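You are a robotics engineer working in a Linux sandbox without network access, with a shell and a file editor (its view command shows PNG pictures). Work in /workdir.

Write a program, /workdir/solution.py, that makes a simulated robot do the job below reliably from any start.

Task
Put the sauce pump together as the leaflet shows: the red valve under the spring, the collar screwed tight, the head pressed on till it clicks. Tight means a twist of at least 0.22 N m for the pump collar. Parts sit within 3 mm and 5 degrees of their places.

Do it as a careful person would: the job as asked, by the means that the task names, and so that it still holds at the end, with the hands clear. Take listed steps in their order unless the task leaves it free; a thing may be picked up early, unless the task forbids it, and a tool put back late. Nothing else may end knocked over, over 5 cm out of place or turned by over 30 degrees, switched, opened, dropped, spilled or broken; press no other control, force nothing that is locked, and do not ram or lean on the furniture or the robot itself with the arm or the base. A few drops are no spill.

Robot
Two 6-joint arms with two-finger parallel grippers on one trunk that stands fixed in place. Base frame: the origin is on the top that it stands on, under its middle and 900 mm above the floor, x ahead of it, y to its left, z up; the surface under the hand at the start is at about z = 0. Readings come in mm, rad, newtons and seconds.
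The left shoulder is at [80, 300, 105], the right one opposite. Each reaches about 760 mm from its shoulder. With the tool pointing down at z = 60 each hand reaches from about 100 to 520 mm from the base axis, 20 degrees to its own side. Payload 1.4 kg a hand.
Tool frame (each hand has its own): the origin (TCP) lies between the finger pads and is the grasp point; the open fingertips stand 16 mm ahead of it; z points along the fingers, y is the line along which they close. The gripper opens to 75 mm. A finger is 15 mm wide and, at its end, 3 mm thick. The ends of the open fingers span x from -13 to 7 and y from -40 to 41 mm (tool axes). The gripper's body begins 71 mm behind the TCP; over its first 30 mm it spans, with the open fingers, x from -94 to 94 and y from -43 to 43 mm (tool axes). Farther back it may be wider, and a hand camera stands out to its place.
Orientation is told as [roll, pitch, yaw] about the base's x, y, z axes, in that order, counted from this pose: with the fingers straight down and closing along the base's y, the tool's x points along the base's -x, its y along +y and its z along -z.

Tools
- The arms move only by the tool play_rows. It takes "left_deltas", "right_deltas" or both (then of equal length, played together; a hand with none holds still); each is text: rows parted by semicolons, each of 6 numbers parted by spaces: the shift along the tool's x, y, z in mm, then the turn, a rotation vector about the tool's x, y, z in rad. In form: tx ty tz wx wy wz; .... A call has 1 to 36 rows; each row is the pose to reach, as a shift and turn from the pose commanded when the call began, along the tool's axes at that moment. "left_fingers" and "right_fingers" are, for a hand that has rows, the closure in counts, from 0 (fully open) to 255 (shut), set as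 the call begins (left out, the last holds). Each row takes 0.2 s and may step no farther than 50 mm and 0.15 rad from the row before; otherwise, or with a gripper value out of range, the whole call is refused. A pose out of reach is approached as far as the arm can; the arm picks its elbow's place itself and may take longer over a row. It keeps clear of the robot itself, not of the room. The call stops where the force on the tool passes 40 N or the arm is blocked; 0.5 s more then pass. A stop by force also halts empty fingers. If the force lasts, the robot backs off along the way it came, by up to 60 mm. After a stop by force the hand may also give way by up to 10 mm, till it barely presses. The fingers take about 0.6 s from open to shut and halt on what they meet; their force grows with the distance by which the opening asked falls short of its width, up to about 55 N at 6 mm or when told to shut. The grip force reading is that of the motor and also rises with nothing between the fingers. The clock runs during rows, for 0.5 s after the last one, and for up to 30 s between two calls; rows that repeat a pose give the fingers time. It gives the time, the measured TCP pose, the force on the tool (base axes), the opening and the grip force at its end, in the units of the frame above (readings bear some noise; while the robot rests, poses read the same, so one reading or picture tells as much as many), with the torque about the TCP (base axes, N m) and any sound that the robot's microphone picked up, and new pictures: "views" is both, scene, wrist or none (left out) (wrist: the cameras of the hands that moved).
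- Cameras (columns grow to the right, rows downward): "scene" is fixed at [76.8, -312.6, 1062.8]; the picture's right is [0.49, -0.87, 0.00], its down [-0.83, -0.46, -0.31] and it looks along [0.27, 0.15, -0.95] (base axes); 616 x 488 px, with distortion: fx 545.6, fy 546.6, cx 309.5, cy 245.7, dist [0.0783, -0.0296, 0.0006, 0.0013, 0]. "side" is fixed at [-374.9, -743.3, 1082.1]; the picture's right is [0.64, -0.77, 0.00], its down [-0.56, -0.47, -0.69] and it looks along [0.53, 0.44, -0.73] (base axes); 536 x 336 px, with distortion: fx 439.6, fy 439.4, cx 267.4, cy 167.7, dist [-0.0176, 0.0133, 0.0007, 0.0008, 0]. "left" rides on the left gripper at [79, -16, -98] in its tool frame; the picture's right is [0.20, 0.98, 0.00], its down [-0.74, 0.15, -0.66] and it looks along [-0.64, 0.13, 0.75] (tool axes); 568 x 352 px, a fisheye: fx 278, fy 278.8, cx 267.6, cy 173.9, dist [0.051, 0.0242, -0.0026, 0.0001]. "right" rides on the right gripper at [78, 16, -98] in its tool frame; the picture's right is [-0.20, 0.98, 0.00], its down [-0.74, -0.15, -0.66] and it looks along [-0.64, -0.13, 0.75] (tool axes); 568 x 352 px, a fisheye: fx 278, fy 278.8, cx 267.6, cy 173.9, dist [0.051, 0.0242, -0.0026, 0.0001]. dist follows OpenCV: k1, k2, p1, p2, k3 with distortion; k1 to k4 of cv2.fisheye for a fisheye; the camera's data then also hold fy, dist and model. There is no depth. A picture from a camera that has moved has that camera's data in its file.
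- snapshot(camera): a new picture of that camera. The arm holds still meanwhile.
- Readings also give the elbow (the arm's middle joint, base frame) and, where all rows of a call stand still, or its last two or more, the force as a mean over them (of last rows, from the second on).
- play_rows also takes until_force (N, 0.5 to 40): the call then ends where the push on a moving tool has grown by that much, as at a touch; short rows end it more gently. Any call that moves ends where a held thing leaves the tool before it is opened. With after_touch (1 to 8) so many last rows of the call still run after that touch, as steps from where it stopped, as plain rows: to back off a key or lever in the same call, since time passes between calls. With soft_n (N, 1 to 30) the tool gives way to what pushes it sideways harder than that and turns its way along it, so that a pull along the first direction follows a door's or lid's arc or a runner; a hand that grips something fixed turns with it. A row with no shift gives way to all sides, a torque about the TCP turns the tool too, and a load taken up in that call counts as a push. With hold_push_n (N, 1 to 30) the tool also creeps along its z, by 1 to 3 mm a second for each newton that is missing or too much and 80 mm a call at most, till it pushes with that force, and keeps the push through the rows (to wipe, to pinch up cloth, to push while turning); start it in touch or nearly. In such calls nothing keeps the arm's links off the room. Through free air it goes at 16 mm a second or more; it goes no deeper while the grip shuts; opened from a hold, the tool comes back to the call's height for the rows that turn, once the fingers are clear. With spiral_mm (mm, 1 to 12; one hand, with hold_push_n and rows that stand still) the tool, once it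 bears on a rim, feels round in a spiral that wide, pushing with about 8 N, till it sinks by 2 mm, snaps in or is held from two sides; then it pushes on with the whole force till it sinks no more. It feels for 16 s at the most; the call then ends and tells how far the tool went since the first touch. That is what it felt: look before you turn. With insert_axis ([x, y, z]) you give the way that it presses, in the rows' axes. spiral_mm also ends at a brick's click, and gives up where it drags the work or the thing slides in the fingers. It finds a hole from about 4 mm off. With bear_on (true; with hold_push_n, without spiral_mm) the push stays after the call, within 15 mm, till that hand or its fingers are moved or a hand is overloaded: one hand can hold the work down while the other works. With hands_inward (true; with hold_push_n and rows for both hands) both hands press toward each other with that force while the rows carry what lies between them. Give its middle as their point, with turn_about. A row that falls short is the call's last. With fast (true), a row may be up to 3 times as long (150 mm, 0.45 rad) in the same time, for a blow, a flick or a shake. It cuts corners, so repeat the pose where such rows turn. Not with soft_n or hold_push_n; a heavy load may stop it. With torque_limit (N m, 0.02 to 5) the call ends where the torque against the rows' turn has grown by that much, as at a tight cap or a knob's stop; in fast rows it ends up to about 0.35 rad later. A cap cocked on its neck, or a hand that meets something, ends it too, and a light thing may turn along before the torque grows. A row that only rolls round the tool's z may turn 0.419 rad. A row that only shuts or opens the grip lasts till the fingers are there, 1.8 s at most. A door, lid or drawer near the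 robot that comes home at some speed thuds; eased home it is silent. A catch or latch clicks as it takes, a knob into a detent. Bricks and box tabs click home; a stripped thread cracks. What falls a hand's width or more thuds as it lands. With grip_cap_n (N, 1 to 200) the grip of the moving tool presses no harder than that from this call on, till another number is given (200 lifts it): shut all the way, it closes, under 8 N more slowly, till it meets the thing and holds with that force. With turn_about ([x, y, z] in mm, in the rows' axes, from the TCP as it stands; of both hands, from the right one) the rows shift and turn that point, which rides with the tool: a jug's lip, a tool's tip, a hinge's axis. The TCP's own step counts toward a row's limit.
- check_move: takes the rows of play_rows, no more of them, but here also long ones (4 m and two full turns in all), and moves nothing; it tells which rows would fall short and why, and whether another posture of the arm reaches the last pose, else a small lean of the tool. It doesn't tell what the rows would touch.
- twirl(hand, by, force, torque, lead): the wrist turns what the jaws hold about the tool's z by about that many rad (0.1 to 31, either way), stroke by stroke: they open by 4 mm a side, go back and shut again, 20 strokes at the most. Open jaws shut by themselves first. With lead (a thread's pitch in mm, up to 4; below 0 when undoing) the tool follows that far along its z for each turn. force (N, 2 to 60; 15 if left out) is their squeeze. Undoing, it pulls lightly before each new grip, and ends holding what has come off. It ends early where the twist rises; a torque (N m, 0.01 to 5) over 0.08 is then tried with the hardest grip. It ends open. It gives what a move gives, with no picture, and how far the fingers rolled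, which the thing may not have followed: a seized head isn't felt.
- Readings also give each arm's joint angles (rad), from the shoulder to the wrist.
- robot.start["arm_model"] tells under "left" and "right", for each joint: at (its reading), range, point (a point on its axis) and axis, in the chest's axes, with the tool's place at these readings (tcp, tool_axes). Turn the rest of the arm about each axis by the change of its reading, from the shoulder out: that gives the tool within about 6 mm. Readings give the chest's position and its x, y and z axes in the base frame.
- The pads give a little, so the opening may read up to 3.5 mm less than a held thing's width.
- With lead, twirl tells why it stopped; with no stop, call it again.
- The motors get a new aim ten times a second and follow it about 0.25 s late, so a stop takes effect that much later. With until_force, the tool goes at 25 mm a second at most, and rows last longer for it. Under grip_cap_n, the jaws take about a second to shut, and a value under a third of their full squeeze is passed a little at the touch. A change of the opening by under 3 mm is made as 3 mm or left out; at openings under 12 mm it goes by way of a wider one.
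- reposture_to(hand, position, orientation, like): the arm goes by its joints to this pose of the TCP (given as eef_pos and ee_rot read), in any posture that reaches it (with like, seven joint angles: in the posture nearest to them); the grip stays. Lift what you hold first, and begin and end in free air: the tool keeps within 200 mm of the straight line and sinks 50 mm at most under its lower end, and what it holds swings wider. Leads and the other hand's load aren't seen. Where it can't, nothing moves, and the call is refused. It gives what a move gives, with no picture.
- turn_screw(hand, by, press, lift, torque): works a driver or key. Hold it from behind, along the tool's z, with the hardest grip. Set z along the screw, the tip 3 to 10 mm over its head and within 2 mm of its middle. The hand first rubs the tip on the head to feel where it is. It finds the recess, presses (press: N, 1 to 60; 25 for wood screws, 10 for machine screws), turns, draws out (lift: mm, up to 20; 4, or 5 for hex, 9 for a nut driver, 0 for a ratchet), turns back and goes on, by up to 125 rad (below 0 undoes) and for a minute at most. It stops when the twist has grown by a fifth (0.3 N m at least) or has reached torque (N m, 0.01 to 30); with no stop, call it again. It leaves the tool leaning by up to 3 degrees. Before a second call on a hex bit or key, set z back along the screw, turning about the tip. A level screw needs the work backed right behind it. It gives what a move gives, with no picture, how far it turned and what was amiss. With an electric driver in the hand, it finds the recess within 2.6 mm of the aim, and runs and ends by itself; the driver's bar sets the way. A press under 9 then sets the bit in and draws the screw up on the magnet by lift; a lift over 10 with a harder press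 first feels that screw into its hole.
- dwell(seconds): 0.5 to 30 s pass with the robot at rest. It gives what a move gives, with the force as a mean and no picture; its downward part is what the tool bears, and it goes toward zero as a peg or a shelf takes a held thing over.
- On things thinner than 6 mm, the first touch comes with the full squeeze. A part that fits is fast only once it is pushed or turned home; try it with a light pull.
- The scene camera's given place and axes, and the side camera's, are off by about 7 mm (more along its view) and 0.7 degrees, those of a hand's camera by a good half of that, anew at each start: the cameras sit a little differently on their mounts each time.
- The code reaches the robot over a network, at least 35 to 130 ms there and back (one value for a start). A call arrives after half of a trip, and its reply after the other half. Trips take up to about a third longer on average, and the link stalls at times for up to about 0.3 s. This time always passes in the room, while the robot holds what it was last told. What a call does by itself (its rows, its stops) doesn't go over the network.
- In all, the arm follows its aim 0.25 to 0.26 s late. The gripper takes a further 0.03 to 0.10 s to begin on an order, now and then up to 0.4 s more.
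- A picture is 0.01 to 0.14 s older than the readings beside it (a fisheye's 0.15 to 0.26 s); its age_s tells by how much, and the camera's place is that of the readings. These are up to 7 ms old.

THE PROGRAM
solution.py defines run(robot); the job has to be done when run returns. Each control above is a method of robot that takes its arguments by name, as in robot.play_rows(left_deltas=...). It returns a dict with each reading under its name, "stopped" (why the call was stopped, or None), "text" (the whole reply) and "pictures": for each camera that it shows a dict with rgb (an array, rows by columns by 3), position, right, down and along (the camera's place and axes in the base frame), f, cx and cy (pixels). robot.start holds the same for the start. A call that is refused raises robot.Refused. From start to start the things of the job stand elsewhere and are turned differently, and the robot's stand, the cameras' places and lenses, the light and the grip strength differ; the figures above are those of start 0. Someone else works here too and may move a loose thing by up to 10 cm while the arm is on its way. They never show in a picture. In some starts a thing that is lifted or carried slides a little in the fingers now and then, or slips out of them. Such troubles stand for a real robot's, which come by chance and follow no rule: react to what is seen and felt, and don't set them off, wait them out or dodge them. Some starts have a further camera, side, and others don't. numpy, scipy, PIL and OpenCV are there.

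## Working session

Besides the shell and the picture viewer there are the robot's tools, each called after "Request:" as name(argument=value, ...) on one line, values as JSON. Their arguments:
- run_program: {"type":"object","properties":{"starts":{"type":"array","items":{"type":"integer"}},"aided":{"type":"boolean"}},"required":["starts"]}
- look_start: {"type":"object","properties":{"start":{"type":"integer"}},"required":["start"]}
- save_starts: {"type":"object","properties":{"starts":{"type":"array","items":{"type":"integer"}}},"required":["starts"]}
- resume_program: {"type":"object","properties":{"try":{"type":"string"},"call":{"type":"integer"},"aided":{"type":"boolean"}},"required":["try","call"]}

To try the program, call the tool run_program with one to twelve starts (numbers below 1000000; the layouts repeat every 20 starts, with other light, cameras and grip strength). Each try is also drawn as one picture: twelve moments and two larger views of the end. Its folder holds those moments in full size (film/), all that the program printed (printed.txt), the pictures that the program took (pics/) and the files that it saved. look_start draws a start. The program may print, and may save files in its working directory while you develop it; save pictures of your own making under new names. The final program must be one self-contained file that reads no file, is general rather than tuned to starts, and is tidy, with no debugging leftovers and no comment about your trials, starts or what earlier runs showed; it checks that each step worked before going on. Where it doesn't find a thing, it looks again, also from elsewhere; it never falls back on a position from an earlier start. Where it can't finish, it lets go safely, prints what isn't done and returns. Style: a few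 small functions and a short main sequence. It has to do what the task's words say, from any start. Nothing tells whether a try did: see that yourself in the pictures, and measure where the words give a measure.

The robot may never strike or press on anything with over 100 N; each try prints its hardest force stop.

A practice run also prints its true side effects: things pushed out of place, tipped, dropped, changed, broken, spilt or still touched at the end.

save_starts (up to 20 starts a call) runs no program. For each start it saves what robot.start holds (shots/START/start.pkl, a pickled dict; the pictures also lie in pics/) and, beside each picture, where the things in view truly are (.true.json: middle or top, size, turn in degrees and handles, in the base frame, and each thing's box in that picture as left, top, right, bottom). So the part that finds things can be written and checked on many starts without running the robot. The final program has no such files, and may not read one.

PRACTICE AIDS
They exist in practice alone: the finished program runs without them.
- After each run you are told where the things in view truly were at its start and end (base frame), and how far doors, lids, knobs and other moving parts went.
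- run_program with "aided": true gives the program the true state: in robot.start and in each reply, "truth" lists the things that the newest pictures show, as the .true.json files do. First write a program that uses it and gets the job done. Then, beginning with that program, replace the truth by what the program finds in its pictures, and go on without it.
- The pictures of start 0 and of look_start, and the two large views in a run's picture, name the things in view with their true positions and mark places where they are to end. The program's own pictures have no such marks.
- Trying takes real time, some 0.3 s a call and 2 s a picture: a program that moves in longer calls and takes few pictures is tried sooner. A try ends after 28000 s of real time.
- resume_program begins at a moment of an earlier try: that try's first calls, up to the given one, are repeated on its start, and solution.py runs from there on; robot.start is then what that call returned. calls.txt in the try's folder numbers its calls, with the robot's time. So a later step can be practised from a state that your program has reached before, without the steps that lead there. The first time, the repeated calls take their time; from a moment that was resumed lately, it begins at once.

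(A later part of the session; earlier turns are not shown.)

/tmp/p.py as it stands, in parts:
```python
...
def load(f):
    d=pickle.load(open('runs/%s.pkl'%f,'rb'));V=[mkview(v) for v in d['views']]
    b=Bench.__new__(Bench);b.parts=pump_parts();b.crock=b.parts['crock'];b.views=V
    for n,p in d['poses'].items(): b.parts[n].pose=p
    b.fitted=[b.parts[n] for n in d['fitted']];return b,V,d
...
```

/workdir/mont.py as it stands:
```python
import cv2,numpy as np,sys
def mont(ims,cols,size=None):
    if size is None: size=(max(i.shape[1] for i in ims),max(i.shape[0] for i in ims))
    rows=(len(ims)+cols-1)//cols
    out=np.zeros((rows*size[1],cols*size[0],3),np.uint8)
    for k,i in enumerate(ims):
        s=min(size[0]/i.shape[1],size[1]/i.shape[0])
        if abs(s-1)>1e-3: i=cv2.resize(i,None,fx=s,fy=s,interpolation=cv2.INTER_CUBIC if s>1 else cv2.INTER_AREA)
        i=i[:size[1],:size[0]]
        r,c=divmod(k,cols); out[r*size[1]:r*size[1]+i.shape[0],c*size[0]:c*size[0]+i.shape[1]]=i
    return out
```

```bash
cd /workdir && cat src/f_job.py
```

```text
# ---------------------------------------------------------------- the work top

BERTHS = (1.3, 1.6, 2, 2.5, 3)  # ever wider berths to give the other arm, until the robot is content
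NEAR = 190  # how near a hand's camera is brought to what it looks at


def parked(arm):
    return solve_joints(arm.side, tool_pose([60, 560 * arm.side, 240], 90 * DEG * arm.side, 25 * DEG))


class Bench:
    """What is known of the work top and of the pump so far, and ways to learn more."""

    def __init__(self, robot):
        self.rig, self.parts = Rig(robot), pump_parts()
        self.arms, self.crock = list(self.rig.arms.values()), self.parts["crock"]
        self.board, self.floor, self.views, self.fixtures, self.fitted = None, None, [], [], []
        self.errand = None  # the arm that was last sent to work, and the joints that it was sent to

    def covers(self, *without):
        return [part for part in self.parts.values() if part.pose is not None and part not in without]

    def things(self, *without, pump=0.5):
        """All that the arms keep clear of, the pump by this berth; while a part is missing, it may stand anywhere."""
        missing, unknown = [part for part in self.parts.values() if part.pose is None], []
        if missing:
            height = max(part.length for part in missing) + 18
            unknown.append(Thing("unknown", [box((-230, 200), (-400, 400), (0, height))], self.board.pose, 0.6))
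        if missing and self.fitted:
            height = max(part.mouth + part.length for part in missing)
            unknown.append(Thing("unknown", [slab(120, 120, 20, 100, height)], self.crock.pose, 0.6))
        known = [replace(part, berth=pump) if part in self.fitted else part for part in self.covers(*without)]
        return self.fixtures + unknown + known

    def obstacles(self, arm, berth, then=()):
        """These and the other arm, where it is and where it goes then."""
        other = self.rig.other(arm)
        pieces = [piece for joints in (other.joints(), *then) for piece in limbs(other, joints, other.opening())]
        return self.things(arm.load, pump=1.0) + [replace(piece, berth=berth) for piece in pieces]

    def travel(self, arm, joints, parking=False):
        if np.isnan(joints).any():
            raise NoWay(f"a place is out of the {arm.name} arm's reach")
        self.errand = self.errand if parking else (arm, joints)
        for berth in BERTHS:
            way = route(arm, joints, self.obstacles(arm, berth))
            if self.rig.allows(arm, way) or parking and berth == BERTHS[-1]:
                break
        else:
            raise NoWay(f"the {arm.name} arm would come too near the robot")
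        arm.swing(*way, opening=None if arm.load else 75)

    def park(self, *arms):
        for arm in arms:
            if abs(arm.joints() - parked(arm)).max() > 0.1:
                self.travel(arm, parked(arm), parking=True)

    def look(self, camera):
        self.views.append(self.rig.look(camera))
        return self.views[-1]

    def take_post(self, arm, target, down, near, side=None, then=()):
        """Sets the arm's camera on the target, as nearly as may be that many degrees above it, that near, and on that
        side; it leaves the other arm room to go through the joints in then."""
        joints, aside = lookouts(arm, target, near)
        eyes = place(arm.model.tool(joints) @ arm.model.mount)
        lines = unit(eyes - target)
        costs = abs(np.arcsin(lines[:, 2]) / DEG - down) / 15 + norm(eyes - target, axis=1) / 70 + abs(joints[:, 5]) / 4 + aside
        if side is not None:
            costs += 4 * norm(unit(lines[:, :2]) - unit(side[:2]), axis=1)
        for cover in self.obstacles(arm, 1):
            costs += 5 * cover.hides(target, eyes) * (cover.distance(target[None]) > 6)
        joints = joints[np.argsort(costs)]
        for berth in BERTHS:
            obstacles = self.obstacles(arm, berth, then)
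            while len(joints) and not (clear := clearance(limbs(arm, joints[:60], 75), obstacles, 26.0) > 25).any():
                joints = joints[60:]
            if len(joints):
                post, joints = joints[clear.argmax()], joints[clear.argmax() + 1:]
                with suppress(NoWay):
                    way = route(arm, post, self.obstacles(arm, berth))
                    if self.rig.allows(arm, way, then):
                        arm.swing(*way, opening=75)
                        return True
        return False

    def can_watch(self, arm, way):
        """Whether the other arm has room to look at the pump while this one goes through these joints."""
        other, pieces = self.rig.other(arm), [piece for joints in way for piece in limbs(arm, joints, 40)]
        joints, _ = lookouts(other, place(self.crock.pose @ shift(BARREL_TOP * Z)), NEAR)
        obstacles = self.things(pump=1.0) + [replace(piece, berth=BERTHS[0]) for piece in pieces]
        return any((clearance(limbs(other, some, 75), obstacles, 29.0) > 28).any() for some in np.array_split(joints, 8) if len(some))

    def look_round(self, target, down, near=NEAR):
        """Takes two near pictures of a place, from the left and from the right."""
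        views = []
        for side in (1, -1):
            arm = self.arms[int(target[1] + 170 * side < 0)]
            self.park(self.rig.other(arm))
            if self.take_post(arm, target, down, near, side * Y - 0.8 * X):
                views.append(self.look(arm.name))
        return views

    def calibrate(self):
        for arm in self.arms:
            heading = -arm.side * arm.joints()[0]
            raised = tool_pose(place(shift([60, 300 * arm.side, 240]) @ turn(Z, heading) @ shift(280 * X)), heading, 25 * DEG)
            arm.swing(solve_joints(arm.side, raised), parked(arm), opening=75)
        self.board = find_board(self.look("scene"))
        for arm in self.arms:
            looks = np.array(LOOKS) * [1, arm.side, 1, arm.side * DEG, DEG, arm.side * DEG]
            stops = solve_joints(arm.side, tool_pose(looks[:, :3], *looks[:, 3:].T))
            for joints in stops:
                arm.swing(joints)
                self.look(arm.name)
            arm.swing(stops[0], parked(arm))
        calibrate(self.rig, self.views, self.board)
        balance_colours(self.rig, self.views, self.board)
        self.fixtures = fixtures(self.board)

    def scan(self, down=55):
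        """Takes pictures of the whole board from above."""
        self.park(*self.arms)
        self.look("scene")
        spots = place(self.board.pose @ shift(np.outer([270, 90, -90, -270], Y)))
        for arm in self.arms:
            for spot in spots[::arm.side]:
                if arm.side * spot[1] > -200 and self.take_post(arm, spot, down, 290):
                    self.look(arm.name)
            self.park(arm)

    def locate(self, part, hints=(), dropped=False):
        """Finds a part in the pictures so far; while they leave doubt, looks nearer, farther afield and from elsewhere."""
        part.pose = None
        for attempt, sure in enumerate((0.38, 0.29, 0.24, 0.2, 0.17)):
            found = find(self.views, part, self.board, 90 if attempt < 3 else 220, self.covers())
            if dropped:
                deck = self.crock.pose @ shift(((105 if self.fitted else 100) - BOARD_TOP) * Z)
                found += find(self.views, part, Thing("deck", [slab(114, 114, 10, 0, BOARD_TOP)], deck), 0, self.covers())
            if len(hints):
                pose, score = find_near(self.views, part, hints, self.covers() + [self.board])
                found.append((pose, 1.3 * score))
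            found = best_first(found)
            rivals = [score - 0.25 for pose, score in found if norm(place(pose - found[0][0])) > 30]
            if found and found[0][1] > sure + 0.5 * max(rivals + [0]):
                part.pose = found[0][0]
                return
            if attempt == 2 or not found:
                self.scan(35 + 8 * attempt)
            for pose, _ in found[:1 + (attempt > 0)]:
                self.look_round(place(pose @ shift(part.middle)), 55 - 6 * attempt)
        raise Trouble(f"the {part.name} is nowhere to be seen")

    def find_label(self):
        """Turns the crock's frame so that its x points to the label."""
        for _ in range(4):
            shares = label_shares(self.views, self.crock, self.covers(self.crock))
            guesses = np.where(np.isnan(shares), 0.33, shares)
            if np.sort(guesses)[-1] > np.sort(guesses)[-2] + 0.15:
                self.move_pump(self.crock.pose @ turn(Z, guesses.argmax() * 90 * DEG) @ inv(self.crock.pose))
                self.rig.up, self.floor = self.crock.pose[:3, 2], self.crock.pose[2, 3]
                return
            for side in np.argsort(-guesses)[:2]:
                face = self.crock.pose @ turn(Z, side * 90 * DEG) @ shift([65, 0, 45])
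                arm = self.arms[int(face[1, 3] + 400 * face[1, 0] < 0)]
                self.park(self.rig.other(arm))
                if self.take_post(arm, place(face), 35, 220, face[:3, 0]):
                    self.look(arm.name)
        raise Trouble("the crock's label is not to be seen")

    def survey(self):
        self.calibrate()
        self.scan()
        plunger, socketed = self.parts["plunger"], self.board.pose @ shift(PLUNGER_SOCKET)
        if find_near(self.views, plunger, [socketed], [self.board])[1] > 0.13:
            plunger.pose = socketed
        for name in ("crock", "lid", "barrel", "collar", "head", "first ring", "second ring", "valve", "spring"):
            self.locate(self.parts[name])
        if plunger.pose is None:
            self.locate(plunger, [socketed])
        self.find_label()

    def find_again(self, part):
        """Looks how a part has come to lie that was just set down."""
        self.views.clear()
        self.look_round(place(part.pose @ shift(part.middle)), 55)
        self.locate(part, [part.pose])

    def survey_again(self, handled):
        """Takes new pictures, and looks for the part that was handled last and for all that is no longer where it was."""
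        hints = []
        if handled.pose is not None and handled not in self.fitted:
            if not (handled.name in SUNK and self.on_pump(handled) and self.height(handled) < handled.seat + handled.spare):
                hints, handled.pose = [handled.pose], None
        self.views.clear()
        self.scan()
        if self.fitted:
            self.find_pump()
        for part in self.covers(*self.fitted, handled, *[self.crock] * bool(self.fitted)):
            pose, score = refit(self.views, part, part.pose, self.board, self.covers(part))
            part.pose = None if score < 0.15 else pose if score > 0.3 else part.pose
        if self.crock.pose is None:
            self.locate(self.crock)
            self.find_label()
        if hints and norm(place(hints[0] - self.crock.pose)[:2]) < 25:
            lowest = handled.mouth - handled.length / 2 if handled.name in SUNK else handled.seat - 7
            hints.extend(self.crock.pose @ shift(np.arange(handled.mouth, lowest, -8)[:, None] * Z))
        for part in self.parts.values():
            if part.pose is None:
                self.locate(part, hints * (part is handled), dropped=part is handled)

    def find_pump(self):
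        """Finds the crock with all that is on it, in case that it was moved."""
        pump = replace(self.crock, solids=joined(self.crock, *(part for part in self.fitted if part.name not in SUNK)))
        before, others = self.crock.pose, self.covers(self.crock, *self.fitted)
        pose, score = refit(self.views, pump, before, self.board, others)
        pose, score = best_first(find(self.views, pump, self.board, 90, others) + [(pose, 1.2 * score)])[0]
        if norm(place(pose - before)) > 20 and score > 0.15:
            self.move_pump(pose @ inv(before))
            self.find_label()
            self.seat(self.fitted)
        self.find_lid()

    def find_lid(self):
        """Brings the pump's pose up to date by its lid. Returns how that lies, and where the crock truly stands under it."""
        lid, others = self.parts["lid"], self.covers(self.crock, *self.fitted)
        top = Thing("lid", joined(*(part for part in self.fitted if part.name not in SUNK)), lid.pose)
        views = self.look_round(place(lid.pose), 30, 210)
        if len(views) < 2:
            raise Trouble("the hands cannot look at the pump")
        top.pose, _ = fit(views, top, freedoms((5, 5, 3), (1, 1, 3)), others + [self.crock])
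        crock = self.crock.at(shift((self.floor - self.crock.pose[2, 3]) * Z) @ self.crock.pose)
        crock.pose, _ = fit(views, crock, freedoms((6, 6, 0), (0, 0, 4)), others + [top])
        looses = [freedoms((1.5, 1.5, 1.5), (2, 2, 1.5)), freedoms((2, 2, 0), (0, 0, 1.5))]
        (pose, score), (stand, _) = fit_pair(views, [top, crock], looses, [10 * Z, 80 * Z], others)
        if score < 0.2:
            raise Trouble("the pump is not where it was")
        self.move_pump(shift(place(pose - lid.pose)) @ lid.pose @ turn(Z, yaw(inv(lid.pose) @ pose)) @ inv(lid.pose))
        return pose, stand

    def on_pump(self, part):
        local = inv(self.crock.pose) @ part.pose
        return norm(local[:2, 3]) < 7 and abs(local[2, 2]) > 0.95 and part.seat - 15 < self.height(part) < part.mouth - 1

    def height(self, part):
        """Of the part's lower end, counted from the crock's underside."""
        return min((inv(self.crock.pose) @ pose)[2, 3] for pose in same_poses(part, part.pose))

    def seat(self, parts):
        for part in parts:
            part.pose = self.crock.pose @ shift(part.seat * Z)

    def move_pump(self, move):
        for part in {self.crock, *self.fitted}:
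            part.pose = move @ part.pose
```

```bash
cd /workdir && cat src/g_work.py
```

```text
# ---------------------------------------------------------------- handling parts

def plan_carry(bench, part):
    """The first carry of the best way to the pump, and whether it ends there or at a stop on the board."""
    @cache
    def stops():
        spots = free_spots(part, bench.board, things)
        return [np.concatenate(column) for column in
                zip(*(stop for spot in spots for stop in stops_at(spot, arms, part, bench.board, grasps, things)))]

    def takings(some):
        sunk = shift(np.clip(place(resting(part, part.pose, bench.board) - part.pose), -6, 0))
        return np.array([ease_at_rest(arms, sunk @ start, some, things) for start in starts])

    arms, grasps, things, starts = bench.arms, grasps_of(part), bench.things(part, pump=2), same_poses(part, part.pose)
    if np.max(takings(grasps) + grasps.merits) < GRAZING / 2:
        grasps = max((grasps_of(part, heading, more) for heading in (0, -5, 5) for more in (0, -3, 3)),
                     key=lambda some: np.max(takings(some) + some.merits))
    taking, step = takings(grasps), len(SPINS) // part.turns
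    at_pump = ease_at_pump(arms, part, bench.crock.pose, grasps, bench.things(part))
    plain = (tilt(grasps.tools) > 120 * DEG) & ((part.name == "barrel") | ~steep(arms[0], grasps))
    for anyhow, count in ((False, 0), (False, 1), (True, 0), (False, 2), (True, 1), (True, 2)):
        ends = bench.crock.pose @ SPINS[::step]
        putting = spun(np.where(plain | anyhow, at_pump, -np.inf))[::step]
        for _ in range(count):
            ends, leaving, retaking = stops()
            putting = leaving + (retaking + putting.max(0) + grasps.merits).max((1, 2, 3), keepdims=True)
        carry = best_carry(arms, grasps, starts, taking, ends, putting)
        if carry.score > GRAZING / 2 + min(0, np.max(taking + grasps.merits)):
            break
    if not np.isfinite(carry.score):
        raise Trouble(f"the {part.name} lies where no hand can take it")
    return carry, count == 0


def plan_watched(bench, part):
    """The same, such that the other hand can watch the part go in."""
    for _ in range(12):
        carry, to_pump = plan_carry(bench, part)
        way = way_in(carry.arm, part, carry.end, carry.tool)
        if not to_pump or bench.can_watch(carry.arm, way):
            break
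        carry.arm.mishaps += 2 * way[:1]
    return carry, to_pump


def approach(bench, arm, tool, thing, covers, point):
    """Brings the open hand near a tool pose; returns the move by which its own camera corrects a point of a thing."""
    bench.park(bench.rig.other(arm))
    bench.travel(arm, arm.model.solve(tool @ shift(-BACK_OFF * Z)))
    pose, score = glimpse(bench.look(arm.name), thing, point, covers + [bench.board])
    move = place(pose @ shift(point)) - place(thing.pose @ shift(point))
    if score < 0.15 or norm(move) > 9:
        raise Trouble(f"the {thing.name} is not where it was")
    return shift(move)


def close_on(arm, tool, width):
    arm.slide(tool @ shift(-14 * Z), opening=min(75, width + SPARE))
    if arm.settle(tool, PINCH, 6) > 6:
        raise Trouble("something is in the fingers' way")
    arm.grip(0)
    if not -5 < arm.opening() - width < 3:
        raise Trouble("the fingers did not close on the part as they should")


def take(bench, part, carry):
    arm = carry.arm
    start = approach(bench, arm, carry.start @ carry.tool, part.at(carry.start), bench.covers(part),
                     place(carry.tool @ shift(PINCH))) @ carry.start
    close_on(arm, start @ carry.tool, carry.width)
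    hold = inv(arm.pose()) @ start
    arm.load, arm.source, arm.hold = part, start, shift(-Y * place(hold @ carry.tool @ shift(PINCH))[1]) @ hold


def let_go(arm):
    arm.load = None
    arm.grip(min(75, arm.opening() + SPARE))
    arm.slide(arm.pose() @ shift(-BACK_OFF * Z))


def set_down(bench, arm, pose):
    tool = pose @ inv(arm.hold)
    if norm(to_row(inv(tool) @ arm.pose()) / [50, 50, 50, 0.1, 0.1, 0.1]) > 1:
        bench.travel(arm, arm.model.solve(shift(LIFT * Z) @ tool))
    arm.settle(shift(12 * Z) @ tool, PINCH)
    arm.lower(shift(-6 * Z) @ tool, PINCH, 5)
    let_go(arm)


def watch(bench, arm, height, then=()):
    """Sets the other arm's camera on the pump, along the line on which this arm's fingers close; it leaves room for these joints."""
    target, other, side = place(bench.crock.pose @ shift(height * Z)), bench.rig.other(arm), arm.pose()[:3, 1]
    side = side * np.sign(side @ (place(other.model.links(other.joints())[0]) - target))
    if not bench.take_post(other, target, 22 if height > 150 else 37 if height == BARREL_TOP else 30, NEAR, side, then):
        raise Trouble("the other hand cannot watch the pump")


def both_views(bench, arm):
    return [bench.look(arm.name), bench.look(bench.rig.other(arm).name)]


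def landmark(bench, target):
    """A part of the pump together with the fitted ones that show where it is; with its freedoms and the other things."""
    names = {"barrel": ["lid"], "plunger": ["collar", "first ring", "second ring"]}.get(target.name, [])
    others = [bench.parts[name] for name in names if bench.parts[name] in bench.fitted]
    sway, spin = ((0.8 if others else 2.5), 0) if target.name == "plunger" else (0.4, 1.5)
    loose = freedoms((2.5, 2.5, 0.3 if target.name == "crock" else 1.5), (sway, sway, spin), (NECK_TOP - target.seat) * Z)
    return Thing(target.name, joined(target, *others), target.pose), loose, bench.covers(target, *others)


def sight_on_pump(bench, arm, part, loose, pivot, target, height):
    """With both hands' cameras: how a part lies at the pump and how well that fits. The pump's pose is brought up to
    date by the target, as this arm has it."""
    marks, marks_loose, covers = landmark(bench, target)
    views, held, tries = both_views(bench, arm), part is arm.load, []
    for wide in (1, 3):
        spin = 0.1 if held and part.name == "head" and wide == 1 else 1  # the spout's direction hardly shows from here
        tries.append(fit_pair(views, [part, marks], [wide * loose * [1, 1, 1, 1, 1, spin], marks_loose], [pivot, height * Z],
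                              [cover for cover in covers if cover is not part], wide, riding=not held))
        if min(score for _, score in tries[0]) > 0.3:
            break
    (pose, score), (seen, sure) = max(tries, key=lambda fits: fits[0][1] * fits[1][1] * (1.25 if fits is tries[0] else 1))
    if sure < 0.08 or target is bench.crock and norm(place(seen - target.pose)) > 9:
        raise Trouble(f"the {target.name} is not where it was")
    neck, turned = shift((NECK_TOP - target.seat) * Z), turn(Z, yaw(inv(target.pose) @ seen))
    bench.move_pump(shift(place((seen - target.pose) @ neck)) @ target.pose @ turned @ inv(target.pose))
    target.pose = seen if target.name == "plunger" else target.pose
    return pose if held else target.pose @ inv(seen) @ pose, score


def sight(bench, arm, gate, entered=False):
    """Brings the poses of the held part and of the pump up to date."""
    part, pivot = arm.load, place(inv(arm.hold) @ shift(PINCH))[2] * Z
    turns = (7, 7, 7) if part.name == "head" else (2, 2, 2) if part.name == "lid" else (0.8, 2, 0.8)
    loose = freedoms((1.5, 0.4, 1.5), turns, pivot, arm.hold[:3, :3])
    pose, score = sight_on_pump(bench, arm, part, loose, pivot, bench.parts[gate.target], gate.other)
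    if score > 0.2:
        part.pose, arm.hold = pose, inv(arm.pose()) @ pose
    elif not entered:
        raise Trouble(f"the {part.name} is not in the fingers as it should be")


def offset(bench, part, gate):
    """Where the part's rim is, seen from the rim that it has to pass, in the crock's axes."""
    return place(part.pose @ shift(gate.own * Z) - bench.parts[gate.target].pose @ shift(gate.other * Z)) @ bench.crock.pose[:3, :3]


def tool_at(bench, arm, gate, spin, away):
    """The tool's pose that holds the part upright, with its rim this far from the gate's."""
    at_gate = shift(place(bench.parts[gate.target].pose @ shift(gate.other * Z) - bench.crock.pose)) @ bench.crock.pose
    return at_gate @ shift(away - gate.own * Z) @ spin @ inv(arm.hold)


def line_up(bench, arm, gate, spin, away):
    """Brings the held part just over a gate."""
    for within in (0.9, 1.2, 1.5, 1.5):
        goal, point = tool_at(bench, arm, gate, spin, away), place(arm.hold @ shift(gate.own * Z))
        if norm(to_row(inv(arm.pose()) @ goal) / [8, 8, 8, 0.025, 0.025, 0.025]) > 1:
            arm.slide(goal)
        arm.arrive(point, place(goal @ shift(point)))
        sight(bench, arm, gate)
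        if norm((offset(bench, arm.load, gate) - away) * [1, 1, 0.25]) < within and tilt(inv(bench.crock.pose) @ arm.load.pose) < 2.5 * DEG:
            break


def enter(bench, arm, gate, spin, away, force):
    """Lowers the held part through a gate, feeling about if it meets the rim; tells whether it is through."""
    def lower(push):
        goal = tool_at(bench, arm, gate, spin, offset(bench, part, gate) * [1, 1, 0] - gate.depth * Z)
        return gate.depth - arm.lower(goal, point, push, 4.5)

    def is_in(felt):
        sight(bench, arm, gate, entered=True)
        seen = offset(bench, part, gate)
        return bench.rig.snaps > snaps or min(felt, -seen[2]) > gate.inside and norm(seen[:2]) < (5 if part.peg else 9)

    part, point, snaps = arm.load, place(arm.hold @ shift(gate.own * Z)), bench.rig.snaps
    arm.arrive(point, place(tool_at(bench, arm, gate, spin, away) @ shift(point)), HOVER + gate.narrows + 2)
    sunk = lower(force)
    for radius in gate.feel:
        if sunk < gate.inside + 0.6 and bench.rig.snaps == snaps:
            arm.wiggle(point, radius)
            sunk = lower(force)
    return is_in(sunk) or norm(offset(bench, part, gate)[:2]) < gate.catch and is_in(lower(part.force))


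def insert(bench, arm, spin):
    """Leads the held part through its gates, lifting it and looking again whenever it stays on a rim."""
    part = arm.load
    watch(bench, arm, part.mouth, way_in(arm, part, bench.crock.pose @ spin, inv(arm.hold)))
    sight(bench, arm, part.gates[0])
    for gate in part.gates:
        for attempt in range(8):
            away = np.sqrt(max(attempt - 1, 0)) * turn(Z, 2.4 * attempt)[:3, 0] / 2 + (HOVER + gate.blocked * (attempt == 0)) * Z
            turned = spin @ turn(Z, DEG * np.sign(attempt) * (-1) ** attempt * (part.name == "lid"))
            line_up(bench, arm, gate, turned, away)
            if enter(bench, arm, gate, turned, away, gate.force + attempt // 2 * 2 * (gate.catch > 0)):
                break
            arm.slide(shift((HOVER + 6 - offset(bench, part, gate)[2]) * bench.rig.up) @ arm.pose())
        else:
            raise Trouble(f"the {part.name} does not go in")


def straighten(bench, arm, spin):
    """Sets the held head square on the stem, which leaves it some play."""
    part, gate = arm.load, arm.load.gates[0]
    for _ in range(4):
        sight(bench, arm, gate, entered=True)
        if norm(to_row(inv(bench.crock.pose @ spin) @ part.pose)[3:]) < 1.5 * DEG:
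            break
        arm.settle(tool_at(bench, arm, gate, spin, offset(bench, part, gate) * Z), place(arm.hold))


def push_down(bench, arm, spin):
    """Takes the held part down the pump as far as the fingers can, leaves it there and looks how it sits."""
    part, low = arm.load, lowest_hold(arm.load, inv(arm.hold))
    beyond, force = 12 if low == part.seat else 4, 7 if part.name == "head" and bench.rig.snaps else part.force
    play = [1.5, 1.5, 0] if part.peg else [9, 9, 0]
    goal = np.clip(place(inv(bench.crock.pose) @ part.pose), np.negative(play), play) + (low - beyond) * Z
    for last in (False, False, True):
        left = arm.lower(bench.crock.pose @ shift(goal) @ spin @ inv(arm.hold), place(arm.hold), force)
        if left < beyond + 5 or last or not part.peg:
            break
        arm.wiggle(place(arm.hold), 2.5, force / 2)
    if part.peg and norm(place(inv(bench.crock.pose) @ part.pose)[:2]) > 9:
        raise Trouble(f"the {part.name} has gone astray")
    if part.name == "head":
        watch(bench, arm, part.mouth, in_reach(arm, arm.pose() @ shift(-BACK_OFF * Z)))
        straighten(bench, arm, spin)
    let_go(arm)
    if part.name in SUNK:
        part.pose = bench.crock.pose @ shift(bench.height(part) * Z)
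    else:
        inspect(bench, arm, part)


def inspect(bench, arm, part):
    """Finds how a part sits on the pump."""
    target = bench.parts[part.gates[-1].target]
    watch(bench, arm, (part.seat + part.grips[0][0] + min(part.mouth, BARREL_TOP)) / 2)
    height = max(bench.height(part), part.seat)
    part.pose = bench.crock.pose @ turn(Z, yaw(inv(bench.crock.pose) @ part.pose)) @ shift(height * Z)
    loose = freedoms((0.7, 0.7, 4), (part.sway, part.sway, part.sway * (part.turns < 24)), part.middle)
    part.pose, score = sight_on_pump(bench, arm, part, loose, min(part.mouth - height, part.length) * Z, target, part.gates[-1].other)
    if score < 0.15:
        raise Trouble(f"the {part.name} is not to be seen on the pump")
    if part.name == "head":
        find_spout(bench, part)


def find_spout(bench, head):
    """Finds from above, by the lid's edges, where the spout points."""
    lid, collar, views = bench.parts["lid"], bench.parts["collar"], bench.look_round(place(head.pose), 70)
    if len(views) == 2:
        things = [head, Thing("lid", joined(lid, collar), lid.pose)]
        looses = [freedoms((1.5, 1.5, 1), (0.7, 0.7, 6)), freedoms((3, 3, 2), (0.5, 0.5, 2))]
        (pose, score), (seen, sure) = fit_pair(views, things, looses, [15 * Z, 10 * Z], bench.covers(head, lid, collar), riding=True)
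        if min(score, sure) > 0.2:
            head.pose = head.pose @ turn(Z, yaw(inv(seen) @ pose) - yaw(inv(lid.pose) @ head.pose))


def bring(bench, part):
    """Puts a loose part on the pump, or else lays it where that can be done from."""
    carry, to_pump = plan_watched(bench, part)
    take(bench, part, carry)
    carry.arm.slide(shift(LIFT * Z) @ carry.arm.pose(), 8)
    if to_pump:
        spin = inv(bench.crock.pose) @ carry.end
        bench.travel(carry.arm, carry.arm.model.solve(carry.end @ shift(arrival(part) * Z) @ inv(carry.arm.hold)))
        insert(bench, carry.arm, spin)
        push_down(bench, carry.arm, spin)
    else:
        set_down(bench, carry.arm, carry.end)
        bench.find_again(part)


def push_again(bench, part):
    """Takes a new hold of a part that is on the pump but not home."""
    sleeves = [bench.parts[name] for name in ("barrel", "collar") if part.name == "lid" and bench.parts[name] in bench.fitted]
    grasps, things, crock = grasps_of(part), bench.things(part, *sleeves), bench.crock.pose
    start = part.pose if part.turns < 24 else crock @ shift(bench.height(part) * Z)
    end = crock @ turn(Z, yaw(inv(crock) @ start) - wrap(yaw(inv(crock) @ start), 2 * np.pi / part.turns))
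    carry = best_carry(bench.arms, grasps, [start], [ease_at_rest(bench.arms, start, grasps, things)],
                       [end], ease_at_pump(bench.arms, part, end, grasps, things)[None])
    if not np.isfinite(carry.score):
        raise Trouble(f"no hand can push the {part.name} home")
    take(bench, part, carry)
    if part.name == "lid":
        carry.arm.slide(shift(8 * bench.rig.up) @ carry.arm.pose())
        insert(bench, carry.arm, inv(crock) @ end)
    elif part.name == "head":
        carry.arm.slide(shift(place(part.pose - end)) @ end @ inv(carry.arm.hold))
    push_down(bench, carry.arm, inv(crock) @ end)


def press(bench, barrel):
    """Presses the barrel home, with the fingertips on its rim."""
    lid, clear, low = bench.parts["lid"], bench.height(barrel) + barrel.length + 20, BARREL_TOP - 6
    options = axis_grasps(bench.arms, bench.crock.pose, (15, 22, 30, 40, 50), (clear + 6, low + 12), 30, bench.things(barrel))
    arm, tools, scores = max(options, key=lambda option: option[2].max())
    if not np.isfinite(scores.max()):
        raise Trouble("no hand can press on the barrel")
    tool, up = tools[scores.argmax()], bench.rig.up
    bench.move_pump(approach(bench, arm, tool, lid, bench.covers(lid), 20 * Z))
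    aim = shift(place(bench.crock.pose - tool @ shift(FINGERTIP))) @ tool
    arm.slide(shift(clear * up) @ aim, opening=24)
    arm.settle(shift((clear - 8) * up) @ aim, FINGERTIP)
    left = arm.lower(shift(low * up) @ aim, FINGERTIP, barrel.force)
    arm.slide(shift(15 * Z) @ arm.pose())
    arm.slide(arm.pose() @ shift(-35 * Z), opening=75)
    if left < 2.5:
        barrel.pose = None
        raise Trouble("there is no barrel in the lid")
    barrel.pose = bench.crock.pose @ shift((low + left - 2 - barrel.length) * Z)
    inspect(bench, arm, barrel)


def turn_stroke(arm, path):
    """Turns what the fingers hold along these joints, at last in small steps; tells whether it took a firm twist."""
    path = path + arm.aim - path[0]
    stopped = arm.play([*path[1:], path[-1]], torque_limit=0.3)["stopped"]
    for _ in range(10 if stopped else 0):
        at = norm(path - arm.aim, axis=1).argmin()
        if arm.reading("torque") @ arm.rig.up > TIGHT or at == len(path) - 1:
            break
        arm.play([arm.aim + (path[at + 1] - path[at]) / 2] * 2, trust=0)
    tight = arm.reading("torque") @ arm.rig.up > TIGHT
    arm.play([arm.joints()] * 2)
    return tight


def screw_tight(bench, collar):
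    """Turns the collar stroke by stroke, with the hand leaning past the stem, until it takes a firm twist."""
    def sweep(option):
        runs = np.tile(option[2], 2) > GRAZING / 2
        lengths = [np.argmin(np.append(runs[start:start + 25], False)) for start in range(72)]
        start = max(range(72), key=lambda start: (lengths[start], np.tile(option[2], 2)[start:start + lengths[start]].sum()))
        return option[0], option[1][np.arange(start, start + lengths[start])[::-1] % 72]

    options = axis_grasps(bench.arms, bench.crock.pose, (15, 22, 30), [127], 58, bench.things(collar))
    arm, tools = max(map(sweep, options), key=lambda option: len(option[1]))
    if len(tools) < 6:
        raise Trouble("no hand has room to turn the collar")
    tools = approach(bench, arm, tools[len(tools) // 2], collar, bench.covers(collar), collar.middle) @ tools
    path = arm.model.solve(tools)
    arm.slide(tools[len(tools) // 2], opening=58)
    for _ in range(int(1700 / (5 * len(tools) - 5))):
        arm.play(path[norm(path - arm.joints(), axis=1).argmin()::-1])
        arm.settle(tools[0], PINCH)
        arm.grip(0)
        arm.slide(shift(-1.5 * bench.rig.up) @ arm.pose(), trust=0)
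        tight = turn_stroke(arm, path)
        arm.grip(58)
        if tight:
            arm.slide(arm.pose() @ shift(-BACK_OFF * Z), opening=75)
            collar.pose = bench.crock.pose @ shift((collar.seat + 1) * Z)
            return arm
    raise Trouble("the collar does not come tight")


def is_home(bench, part):
    local = inv(bench.crock.pose) @ part.pose
    level = abs(local[2, 2]) > np.cos(part.lean * DEG)
    return -5 < bench.height(part) - part.seat < part.spare and level and (part.name != "head" or bench.rig.snaps and abs(yaw(local)) < 2.5 * DEG)


def free_hands(bench):
    """Leaves what a hand holds on the pump if it is there, or else where it came from."""
    for arm in bench.arms:
        arm.ease_off()
        if arm.load and not bench.on_pump(arm.load) and arm.load not in bench.fitted:
            if norm(place(arm.load.pose - bench.crock.pose)[:2]) < 60:
                arm.slide(shift(np.clip(arrival(arm.load) - bench.height(arm.load), 0, LIFT) * Z) @ arm.pose())
            bench.park(bench.rig.other(arm))
            set_down(bench, arm, arm.source)
        elif arm.load or arm.opening() < 70:
            let_go(arm)


def advance(bench, part):
    """Does what is next needed to get a part into its place; tells whether it is there now."""
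    tight = part.name != "collar"
    if not bench.on_pump(part):
        bring(bench, part)
    elif part.name == "barrel":
        press(bench, part)
    elif part.name == "collar" and bench.height(part) < part.free:
        inspect(bench, screw_tight(bench, part), part)
        tight = True
    elif not is_home(bench, part):
        push_again(bench, part)
    if not (bench.on_pump(part) and is_home(bench, part) and tight):
        return False
    bench.fitted.append(part)
    bench.seat(bench.fitted[:-1] if part.name in SUNK else bench.fitted)
    return True


def keep_seated(bench, lid):
    """Sets the lid back if it has left its seat, as it lifts with whatever sticks in it; tells whether it was there."""
    pose, stand = bench.find_lid()
    local = inv(stand) @ pose
    if local[2, 3] + 57 * tilt(local) < lid.seat + 6.8:
        return True
    if bench.parts["collar"] in bench.fitted:
        lid.grips = ((31, 46), (27, 46))
        grasps_of.cache_clear()
    lid.pose, bench.crock.pose = pose, stand
    try:
        push_again(bench, lid)
    finally:
        bench.seat(bench.fitted)
    return False


def persist(bench, step, part):
    """Repeats a step until it tells that the part is in its place, and looks afresh whenever something goes wrong."""
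    troubled = False
    for arm in bench.arms:
        arm.mishaps.clear()
    for _ in range(12):
        try:
            if troubled:
                free_hands(bench)
                bench.survey_again(part)
            troubled, bench.errand = False, None
            if step(bench, part):
                return
        except SETBACKS as trouble:
            print(f"Looking again, as {trouble}.")
            if bench.errand and not troubled:
                bench.errand[0].mishaps.append(bench.errand[1])
            troubled = True
    raise Trouble(f"the {part.name} would not go into its place")


def mount(bench, part):
    persist(bench, advance, part)
    if part.name in ("plunger", "head"):
        persist(bench, keep_seated, bench.parts["lid"])
    print(f"The {part.name} is in its place.")
```

```bash
cd /workdir && cat > v.py <<'EOF'
import json,glob,numpy as np
for s in range(20):
    f=glob.glob(f'shots/{s}/pics/*scene.true.json')
    d=json.load(open(f[0]))
    th=d if isinstance(d,list) else d.get('things',d)
    for t in th:
        if 'crock' in t['name']:
            m=np.array(t.get('middle',t.get('top')))
            print(s,t['name'],m,t.get('turn'),round(min(np.hypot(m[0]-60,m[1]-300),np.hypot(m[0]-60,m[1]+300))), round(np.hypot(m[0],m[1])))
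d=json.load(open(glob.glob(f'shots/12/pics/*scene.true.json')[0]))
for t in (d if isinstance(d,list) else d.get('things',d)): print(t)
EOF
python v.py; cat exp.py | head -120; cat old/drive.py; cat dev.py
```

```text
# dev harness: logging, truth, dumps
import dev,traceback,copy,resource
from dev import *
NAMES={'crock':'sauce crock','lid':'crock lid','barrel':'pump barrel','valve':'foot valve','spring':'return spring','plunger':'pump plunger','collar':'pump collar','head':'pump head'}
S=type('S',(),dict(spy=None,f=None,depth=0,n=0))
def log(*a):
    if S.f is None: S.f=open('log.txt','a')
    print('%4d'%(S.spy.n if S.spy else 0)+' '*S.depth,*['%.2f'%x if isinstance(x,(float,np.floating)) else np.array2string(x,precision=1) if isinstance(x,np.ndarray) else x for x in a],file=S.f,flush=True)
class Spy:
    def __init__(s,robot): s.r=robot;s.start=robot.start;s.Refused=robot.Refused;s.truth={};s.n=0;s.t=0;s.note(robot.start);S.spy=s
    def note(s,r):
        if 'left_eef_pos' not in r and not r.get('pictures'): s.last=dict(r,truth=s.last.get('truth'));return
        rings=[t for t in r.get('truth') or [] if t['name']=='portion ring']
        if len(rings)==2: s.truth['rings']=rings
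        for t in r.get('truth') or []: s.truth[t['name']]=t
        s.last=r;s.t=r.get('time_s',s.t)
    def __getattr__(s,n):
        if n.startswith('__'): raise AttributeError(n)
        def f(**k):
            if s.t>getattr(S,'until',1e9): S.until=1e9;raise KeyboardInterrupt('out of time')
            r=getattr(s.r,n)(**k);s.n+=1;s.note(r);pickle.dump((s.n,n,k,{a:b for a,b in r.items() if a not in('pictures','truth')}),open('calls.pkl','ab'))
            if any(w in r['text'] for w in('heard','sound','click','thud','crack')): log('HEARD',[l[:80] for l in r['text'].split('\n') if any(w in l for w in('heard','sound','click','thud','crack'))],{k:v for k,v in r.items() if 'sound' in k or 'heard' in k})
            if r.get('stopped'): log('STOP',r['stopped'][:150])
            return r
        return f
def true_pose(part,t):
    h=max(S.corners[:,2].max() for S in part.solids);y=t['yaw']*DEG
    M=shift(t['centre'])@turn(Z,y-90*DEG*(part.name in('crock','head')))@shift(-h/2*Z)
    return M@shift(-24*X) if part.name=='head' else M
def centre(p,pose=None):
    h=max(S.corners[:,2].max() for S in p.solids);return place((p.pose if pose is None else pose)@shift(h/2*Z+24*X*(p.name=='head')))
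def tr(p,pose=None):
    T=S.spy.truth
    if 'ring' in p.name.split():
        L=[t for t in S.spy.last.get('truth') or [] if t['name']=='portion ring']+T.get('rings',[])
        return min(L[:2],key=lambda t:norm(centre(p,pose)-t['centre'])) if L else None
    return T.get(NAMES[p.name])
def vs(p,pose=None):
    pose=p.pose if pose is None else pose
    if pose is None: return 'none'
    t=tr(p,pose);c=centre(p,pose)
    return '%s t%.0f y%.0f'%(c.round(),tilt(pose)/DEG,wrap(yaw(pose)+np.pi/2)/DEG)+(' err %s T t%.0f y%.0f'%((c-t['centre']).round(1),t['tilt'],t['yaw']) if t else '')
def rel(p):
    t=tr(p);c=S.spy.truth.get('sauce crock')
    if not t or not c: return ''
    h=max(S.corners[:,2].max() for S in p.solids);d=np.subtract(t['centre'],c['centre'])+[0,0,50-h/2]
    if p.name=='head': d=d-turn(Z,(t['yaw']-90)*DEG)[:3,0]*24
    return 'TRUE %s t%.0f dy%.0f'%(d.round(),t['tilt'],wrap(t['yaw']-c['yaw'],90 if p.name=='lid' else 360))
def slim(v): return dict(v.__dict__,hands=dict(v.hands))
def vdump(views,name='views.pkl'): pickle.dump([slim(v) for v in views],open(name,'wb'))
def mkview(d):
    v=View(d['camera'],d['picture'],d['pose'],d['joints'],d['hands'],d.get('balance',np.ones(3)));v.__dict__.update(d);return v
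def vload(name): return [mkview(d) for d in pickle.load(open(name,'rb'))]
def dump(b,name,views=True,**k):
    st=dict(models={n:(a.drawn_mount,a.model.error,a.slack,a.extra,a.load and a.load.name,a.hold) for n,a in b.rig.arms.items()},scene=b.rig.scene_error,balance=b.rig.balance,board=b.board.pose,poses={n:p.pose for n,p in b.parts.items()},fitted=[p.name for p in b.fitted],truth=S.spy.truth,n=S.spy.n,views=[slim(v) for v in b.views[-30:]] if views else [],**k)
    pickle.dump(st,open(name,'wb'))
def restore(b,name):
    st=pickle.load(open(name,'rb'))
    for n,a in b.rig.arms.items():
        a.drawn_mount,e,a.slack,a.extra,l,a.hold=st['models'][n];a.aim=a.joints();a.model=ArmModel(a.side,a.drawn_mount,e);a.load=l and b.parts[l]
    b.rig.scene_error=st['scene'];b.rig.balance=st['balance'];b.board=Thing('board',BOARD,st['board']);b.fixtures=fixtures(b.board)
    for n,p in st['poses'].items(): b.parts[n].pose=p
    b.floor=st.get('floor') or b.crock.pose[2,3];b.rig.up=b.crock.pose[:3,2]
    b.fitted=[b.parts[n] for n in st['fitted']];b.views=[mkview(d) for d in st['views']];return st
def resume(robot,path):
    spy=Spy(robot);spy.start=dict(robot.start,pictures=pickle.load(open('/workdir/shots/0/start.pkl','rb'))['pictures'])
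    b=Bench(spy);st=restore(b,'/workdir/runs/'+path);spy.n=st['n'];spy.truth=dict(st['truth'],**spy.truth);return b
def oops():
    t=traceback.format_exc().strip().split('\n');m=('OOPS',[l.strip().split('/')[-1].replace('.py", line','').replace(', in','') for l in t if l.strip().startswith('File') and 'exp.py' not in l][-5:],t[-1]);print(*m);log(*m)
def overlay(v,things,centre,half,size=330,covers=()):
    c=np.array(centre,float);d=c-place(v.pose);r=unit(np.cross(d,Z));u=unit(np.cross(r,d))
    a,b=np.meshgrid(np.linspace(-half,half,size),np.linspace(half,-half,size))
    im=cv2.remap(v.picture['rgb'][:,:,::-1],v.project(c+a[...,None]*r+b[...,None]*u).astype(np.float32),None,cv2.INTER_CUBIC)
    for t,col in zip(things,((0,255,0),(0,0,255),(255,0,255),(0,255,255))):
        for _,loc,_,_ in t.outline(place(v.pose)):
            P=apply(t.pose,loc);P=P[shown(v,P,list(covers)+[o for o in things if o is not t])]-place(v.pose);P=P*((d@d)/(P@d))[:,None]-d
            for x,y in zip(P@r,P@u): cv2.circle(im,(int(round((x/half+1)*(size-1)/2)),int(round((1-y/half)*(size-1)/2))),1,col,-1)
    return im
def hook(owner,name,after=None,before=None):
    fn=getattr(owner,name,None)
    if fn is None: return
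    def g(*a,**k):
        if before: before(*a,**k)
        S.depth+=1
        try: r=fn(*a,**k)
        finally: S.depth-=1
        if after:
            try: after(r,*a,**k)
            except Exception: log('hook failed',name,traceback.format_exc()[-300:])
        return r
    setattr(owner,name,g)
def limit(n):
    S.count=getattr(S,'count',0)+(n=='free_hands')
    if S.count>getattr(S,'most',4): raise KeyboardInterrupt('too many troubles')
def trace():
    G=[];F=[]
    hook(dev,'glimpse',lambda r,v,t,p,c,*a,**k:G.append((v,t,r,p,c)))
    hook(dev,'fit',lambda r,V,t,*a,**k:F.__setitem__(slice(None),[r[1]]))
    def show(b,part,target,c,half):
        m,_,cov=landmark(b,target);V=b.views[-2:];p0=V[1].pose;V[1].move_to(S.cam)
        cv2.imwrite('s%04d_%s.jpg'%(S.spy.n,part.name.replace(' ','')),mont([overlay(v,[part,m],c,half,300,[x for x in cov if x is not part]) for v in V],2));V[1].move_to(p0)
    def scs(): return ' '.join('%.2f/%.2f'%(r[0][1],r[1][1]) for r in S.R)
    def sight_(r,b,arm,gate,**k):
        part=arm.load;t=b.parts[gate.target];h=gate.other;c=place(t.pose@shift(h*Z));show(b,part,t,c+5*Z,80 if part.name=='lid' else 46);p=shift(gate.own*Z)
        log('sight',t.name,scs(),'at',offset(b,part,gate),'t%.1f'%(tilt(inv(b.crock.pose)@part.pose)/DEG),'y%.1f'%(yaw(inv(b.crock.pose)@part.pose)/DEG) if part.turns<24 else '','dp',place(part.pose@p)-place(S.pre['poses'][part.name]@p),'dt',c-place(S.pre['poses'][t.name]@shift(h*Z)),rel(part),'tt%.1f'%(tilt(t.pose)/DEG)+rel(t)[4:] if t.name=='plunger' else 'L'+rel(b.parts['lid'])[4:] if k else '')
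    def inspect_(r,b,arm,part):
        t=b.parts[part.gates[-1].target];part.name=='head' or show(b,part,t,place(b.crock.pose@shift((part.seat+part.length+110)/2*Z)),75);L=inv(b.crock.pose)@part.pose
        log('INSPECT',scs(),place(L),'t%.1f y%.1f'%(tilt(L)/DEG,yaw(L)/DEG),rel(part),'L'+rel(b.parts['lid'])[4:],'crock',vs(b.crock)[-42:])
    def presight(b,arm,gate,**k): S.pre=dict(poses={n:p.pose for n,p in b.parts.items()},hold=arm.hold,fitted=[p.name for p in b.fitted],part=(arm.load or gate).name,gate=arm.load and arm.load.gates.index(gate),k=k);S.b=b;S.R=[]
    hook(dev,'sight',sight_,presight);hook(dev,'inspect',inspect_,presight)
    hook(dev,'fit_pair',lambda r,*a,**k:S.R.append(r))
    hook(dev,'both_views',lambda r,*a:pickle.dump(dict(S.pre,views=[slim(v) for v in r]),open('s%04d.pkl'%S.spy.n,'wb')))
    hook(View,'move_to',before=lambda v,p:setattr(S,'cam',v.pose))
    def watch_(r,b,arm,h,*a):
        t=place(b.crock.pose@shift(h*Z));o=b.rig.other(arm);e=place(o.pose()@o.model.mount)-t
        log('watch d%.0f down %.0f off-y %.0f'%(norm(e),np.arcsin(unit(e)[2])/DEG,np.arccos(abs(unit(e[:2])@unit(arm.pose()[:2,1])))/DEG))
    hook(dev,'watch',watch_)
    hook(Rig,'allows',lambda r,rig,arm,*a:r or log('NOT ALLOWED',arm.name,S.spy.last.get('text','')[:170]))
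    def lid_(r,b):
        L=inv(r[1])@r[0];log('LID',scs(),place(L),'t%.1f y%.1f'%(tilt(L)/DEG,yaw(L)/DEG),rel(b.parts['lid']),'stand',vs(b.crock,r[1])[-42:]);V=b.views[-2:]
import sys;sys.path.insert(0,'/workdir')
from exp import *
def run(robot):
    spy=Spy(robot);trace();S.until=3300;S.most=8
    hook(Bench,'__init__',lambda r,b,*a:setattr(S,'bench',b))
    hook(dev,'stand_clear',before=lambda b:(log('DONE t %.0f'%S.spy.t),verdict(b)))
    def pr(*a):
        e=sys.exc_info()[1]
        if e is not None and not isinstance(e,Trouble): oops()
        print(*a)
    dev.print=pr
    try: dev.run(spy)
    except BaseException: oops()
    verdict(S.bench)
# development helpers: loads src modules into one namespace
os_=__import__("os");os_.environ.update(OMP_NUM_THREADS="1",OPENBLAS_NUM_THREADS="1")
import glob,pickle,os,sys,time
import numpy as np
np.set_printoptions(precision=2,suppress=True,linewidth=170)
for _f in sorted(glob.glob('/workdir/src/*.py')):
    exec(compile(open(_f).read(),_f,'exec'),globals())
cv2.setNumThreads(0)
from mont import mont
import __main__
class Fake:
    class Refused(Exception): pass
    def __init__(s,start): s.start=start
    def snapshot(s,camera): return s.next
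def replay(L,pick=lambda r:True):
    f=Fake(L[0]);rig=Rig(f);V=[]
    for r in L[1:]:
        if 'left_eef_pos' in r:
            rig.reply=r
            for a in rig.arms.values(): a.update()
        for k in r.get('pictures',{}):
            if k!='side' and pick(r): f.next=r;v=rig.look(k);v.tag=r.get('tag');v.truth=r.get('truth');V.append(v)
    return rig,V
def rectify(v,centre,half=(30,30),k=7,up=Z):
    centre=np.array(centre,float);d=centre-place(v.pose);r=unit(np.cross(d,up))
    a,b=np.meshgrid(np.arange(-half[0]*k,half[0]*k)/k,-np.arange(-half[1]*k,half[1]*k)/k)
    px=v.project(centre+a[...,None]*r+b[...,None]*up).astype(np.float32)
    im=cv2.remap(v.picture['rgb'][:,:,::-1],px,None,cv2.INTER_CUBIC)
    for i in range(-half[0]//5*5,half[0]+1,5):
        for j in range(-half[1]//5*5,half[1]+1,5):
            cv2.circle(im,((i+half[0])*k,(half[1]-j)*k),2 if i==0 or j==0 else 1,(0,255,0),-1)
    cv2.putText(im,'el%.0f d%.0f z%.0f'%(np.degrees(np.arcsin(-unit(d)[2])),norm(d),centre[2]),(2,12),0,.45,(255,255,255));return imTraceback (most recent call last):
  File "/workdir/v.py", line 9, in <module>
    print(s,t['name'],m,t.get('turn'),round(min(np.hypot(m[0]-60,m[1]-300),np.hypot(m[0]-60,m[1]+300))), round(np.hypot(m[0],m[1])))
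                                                         ~^^^
IndexError: too many indices for array: array is 0-dimensional, but 1 were indexed
```

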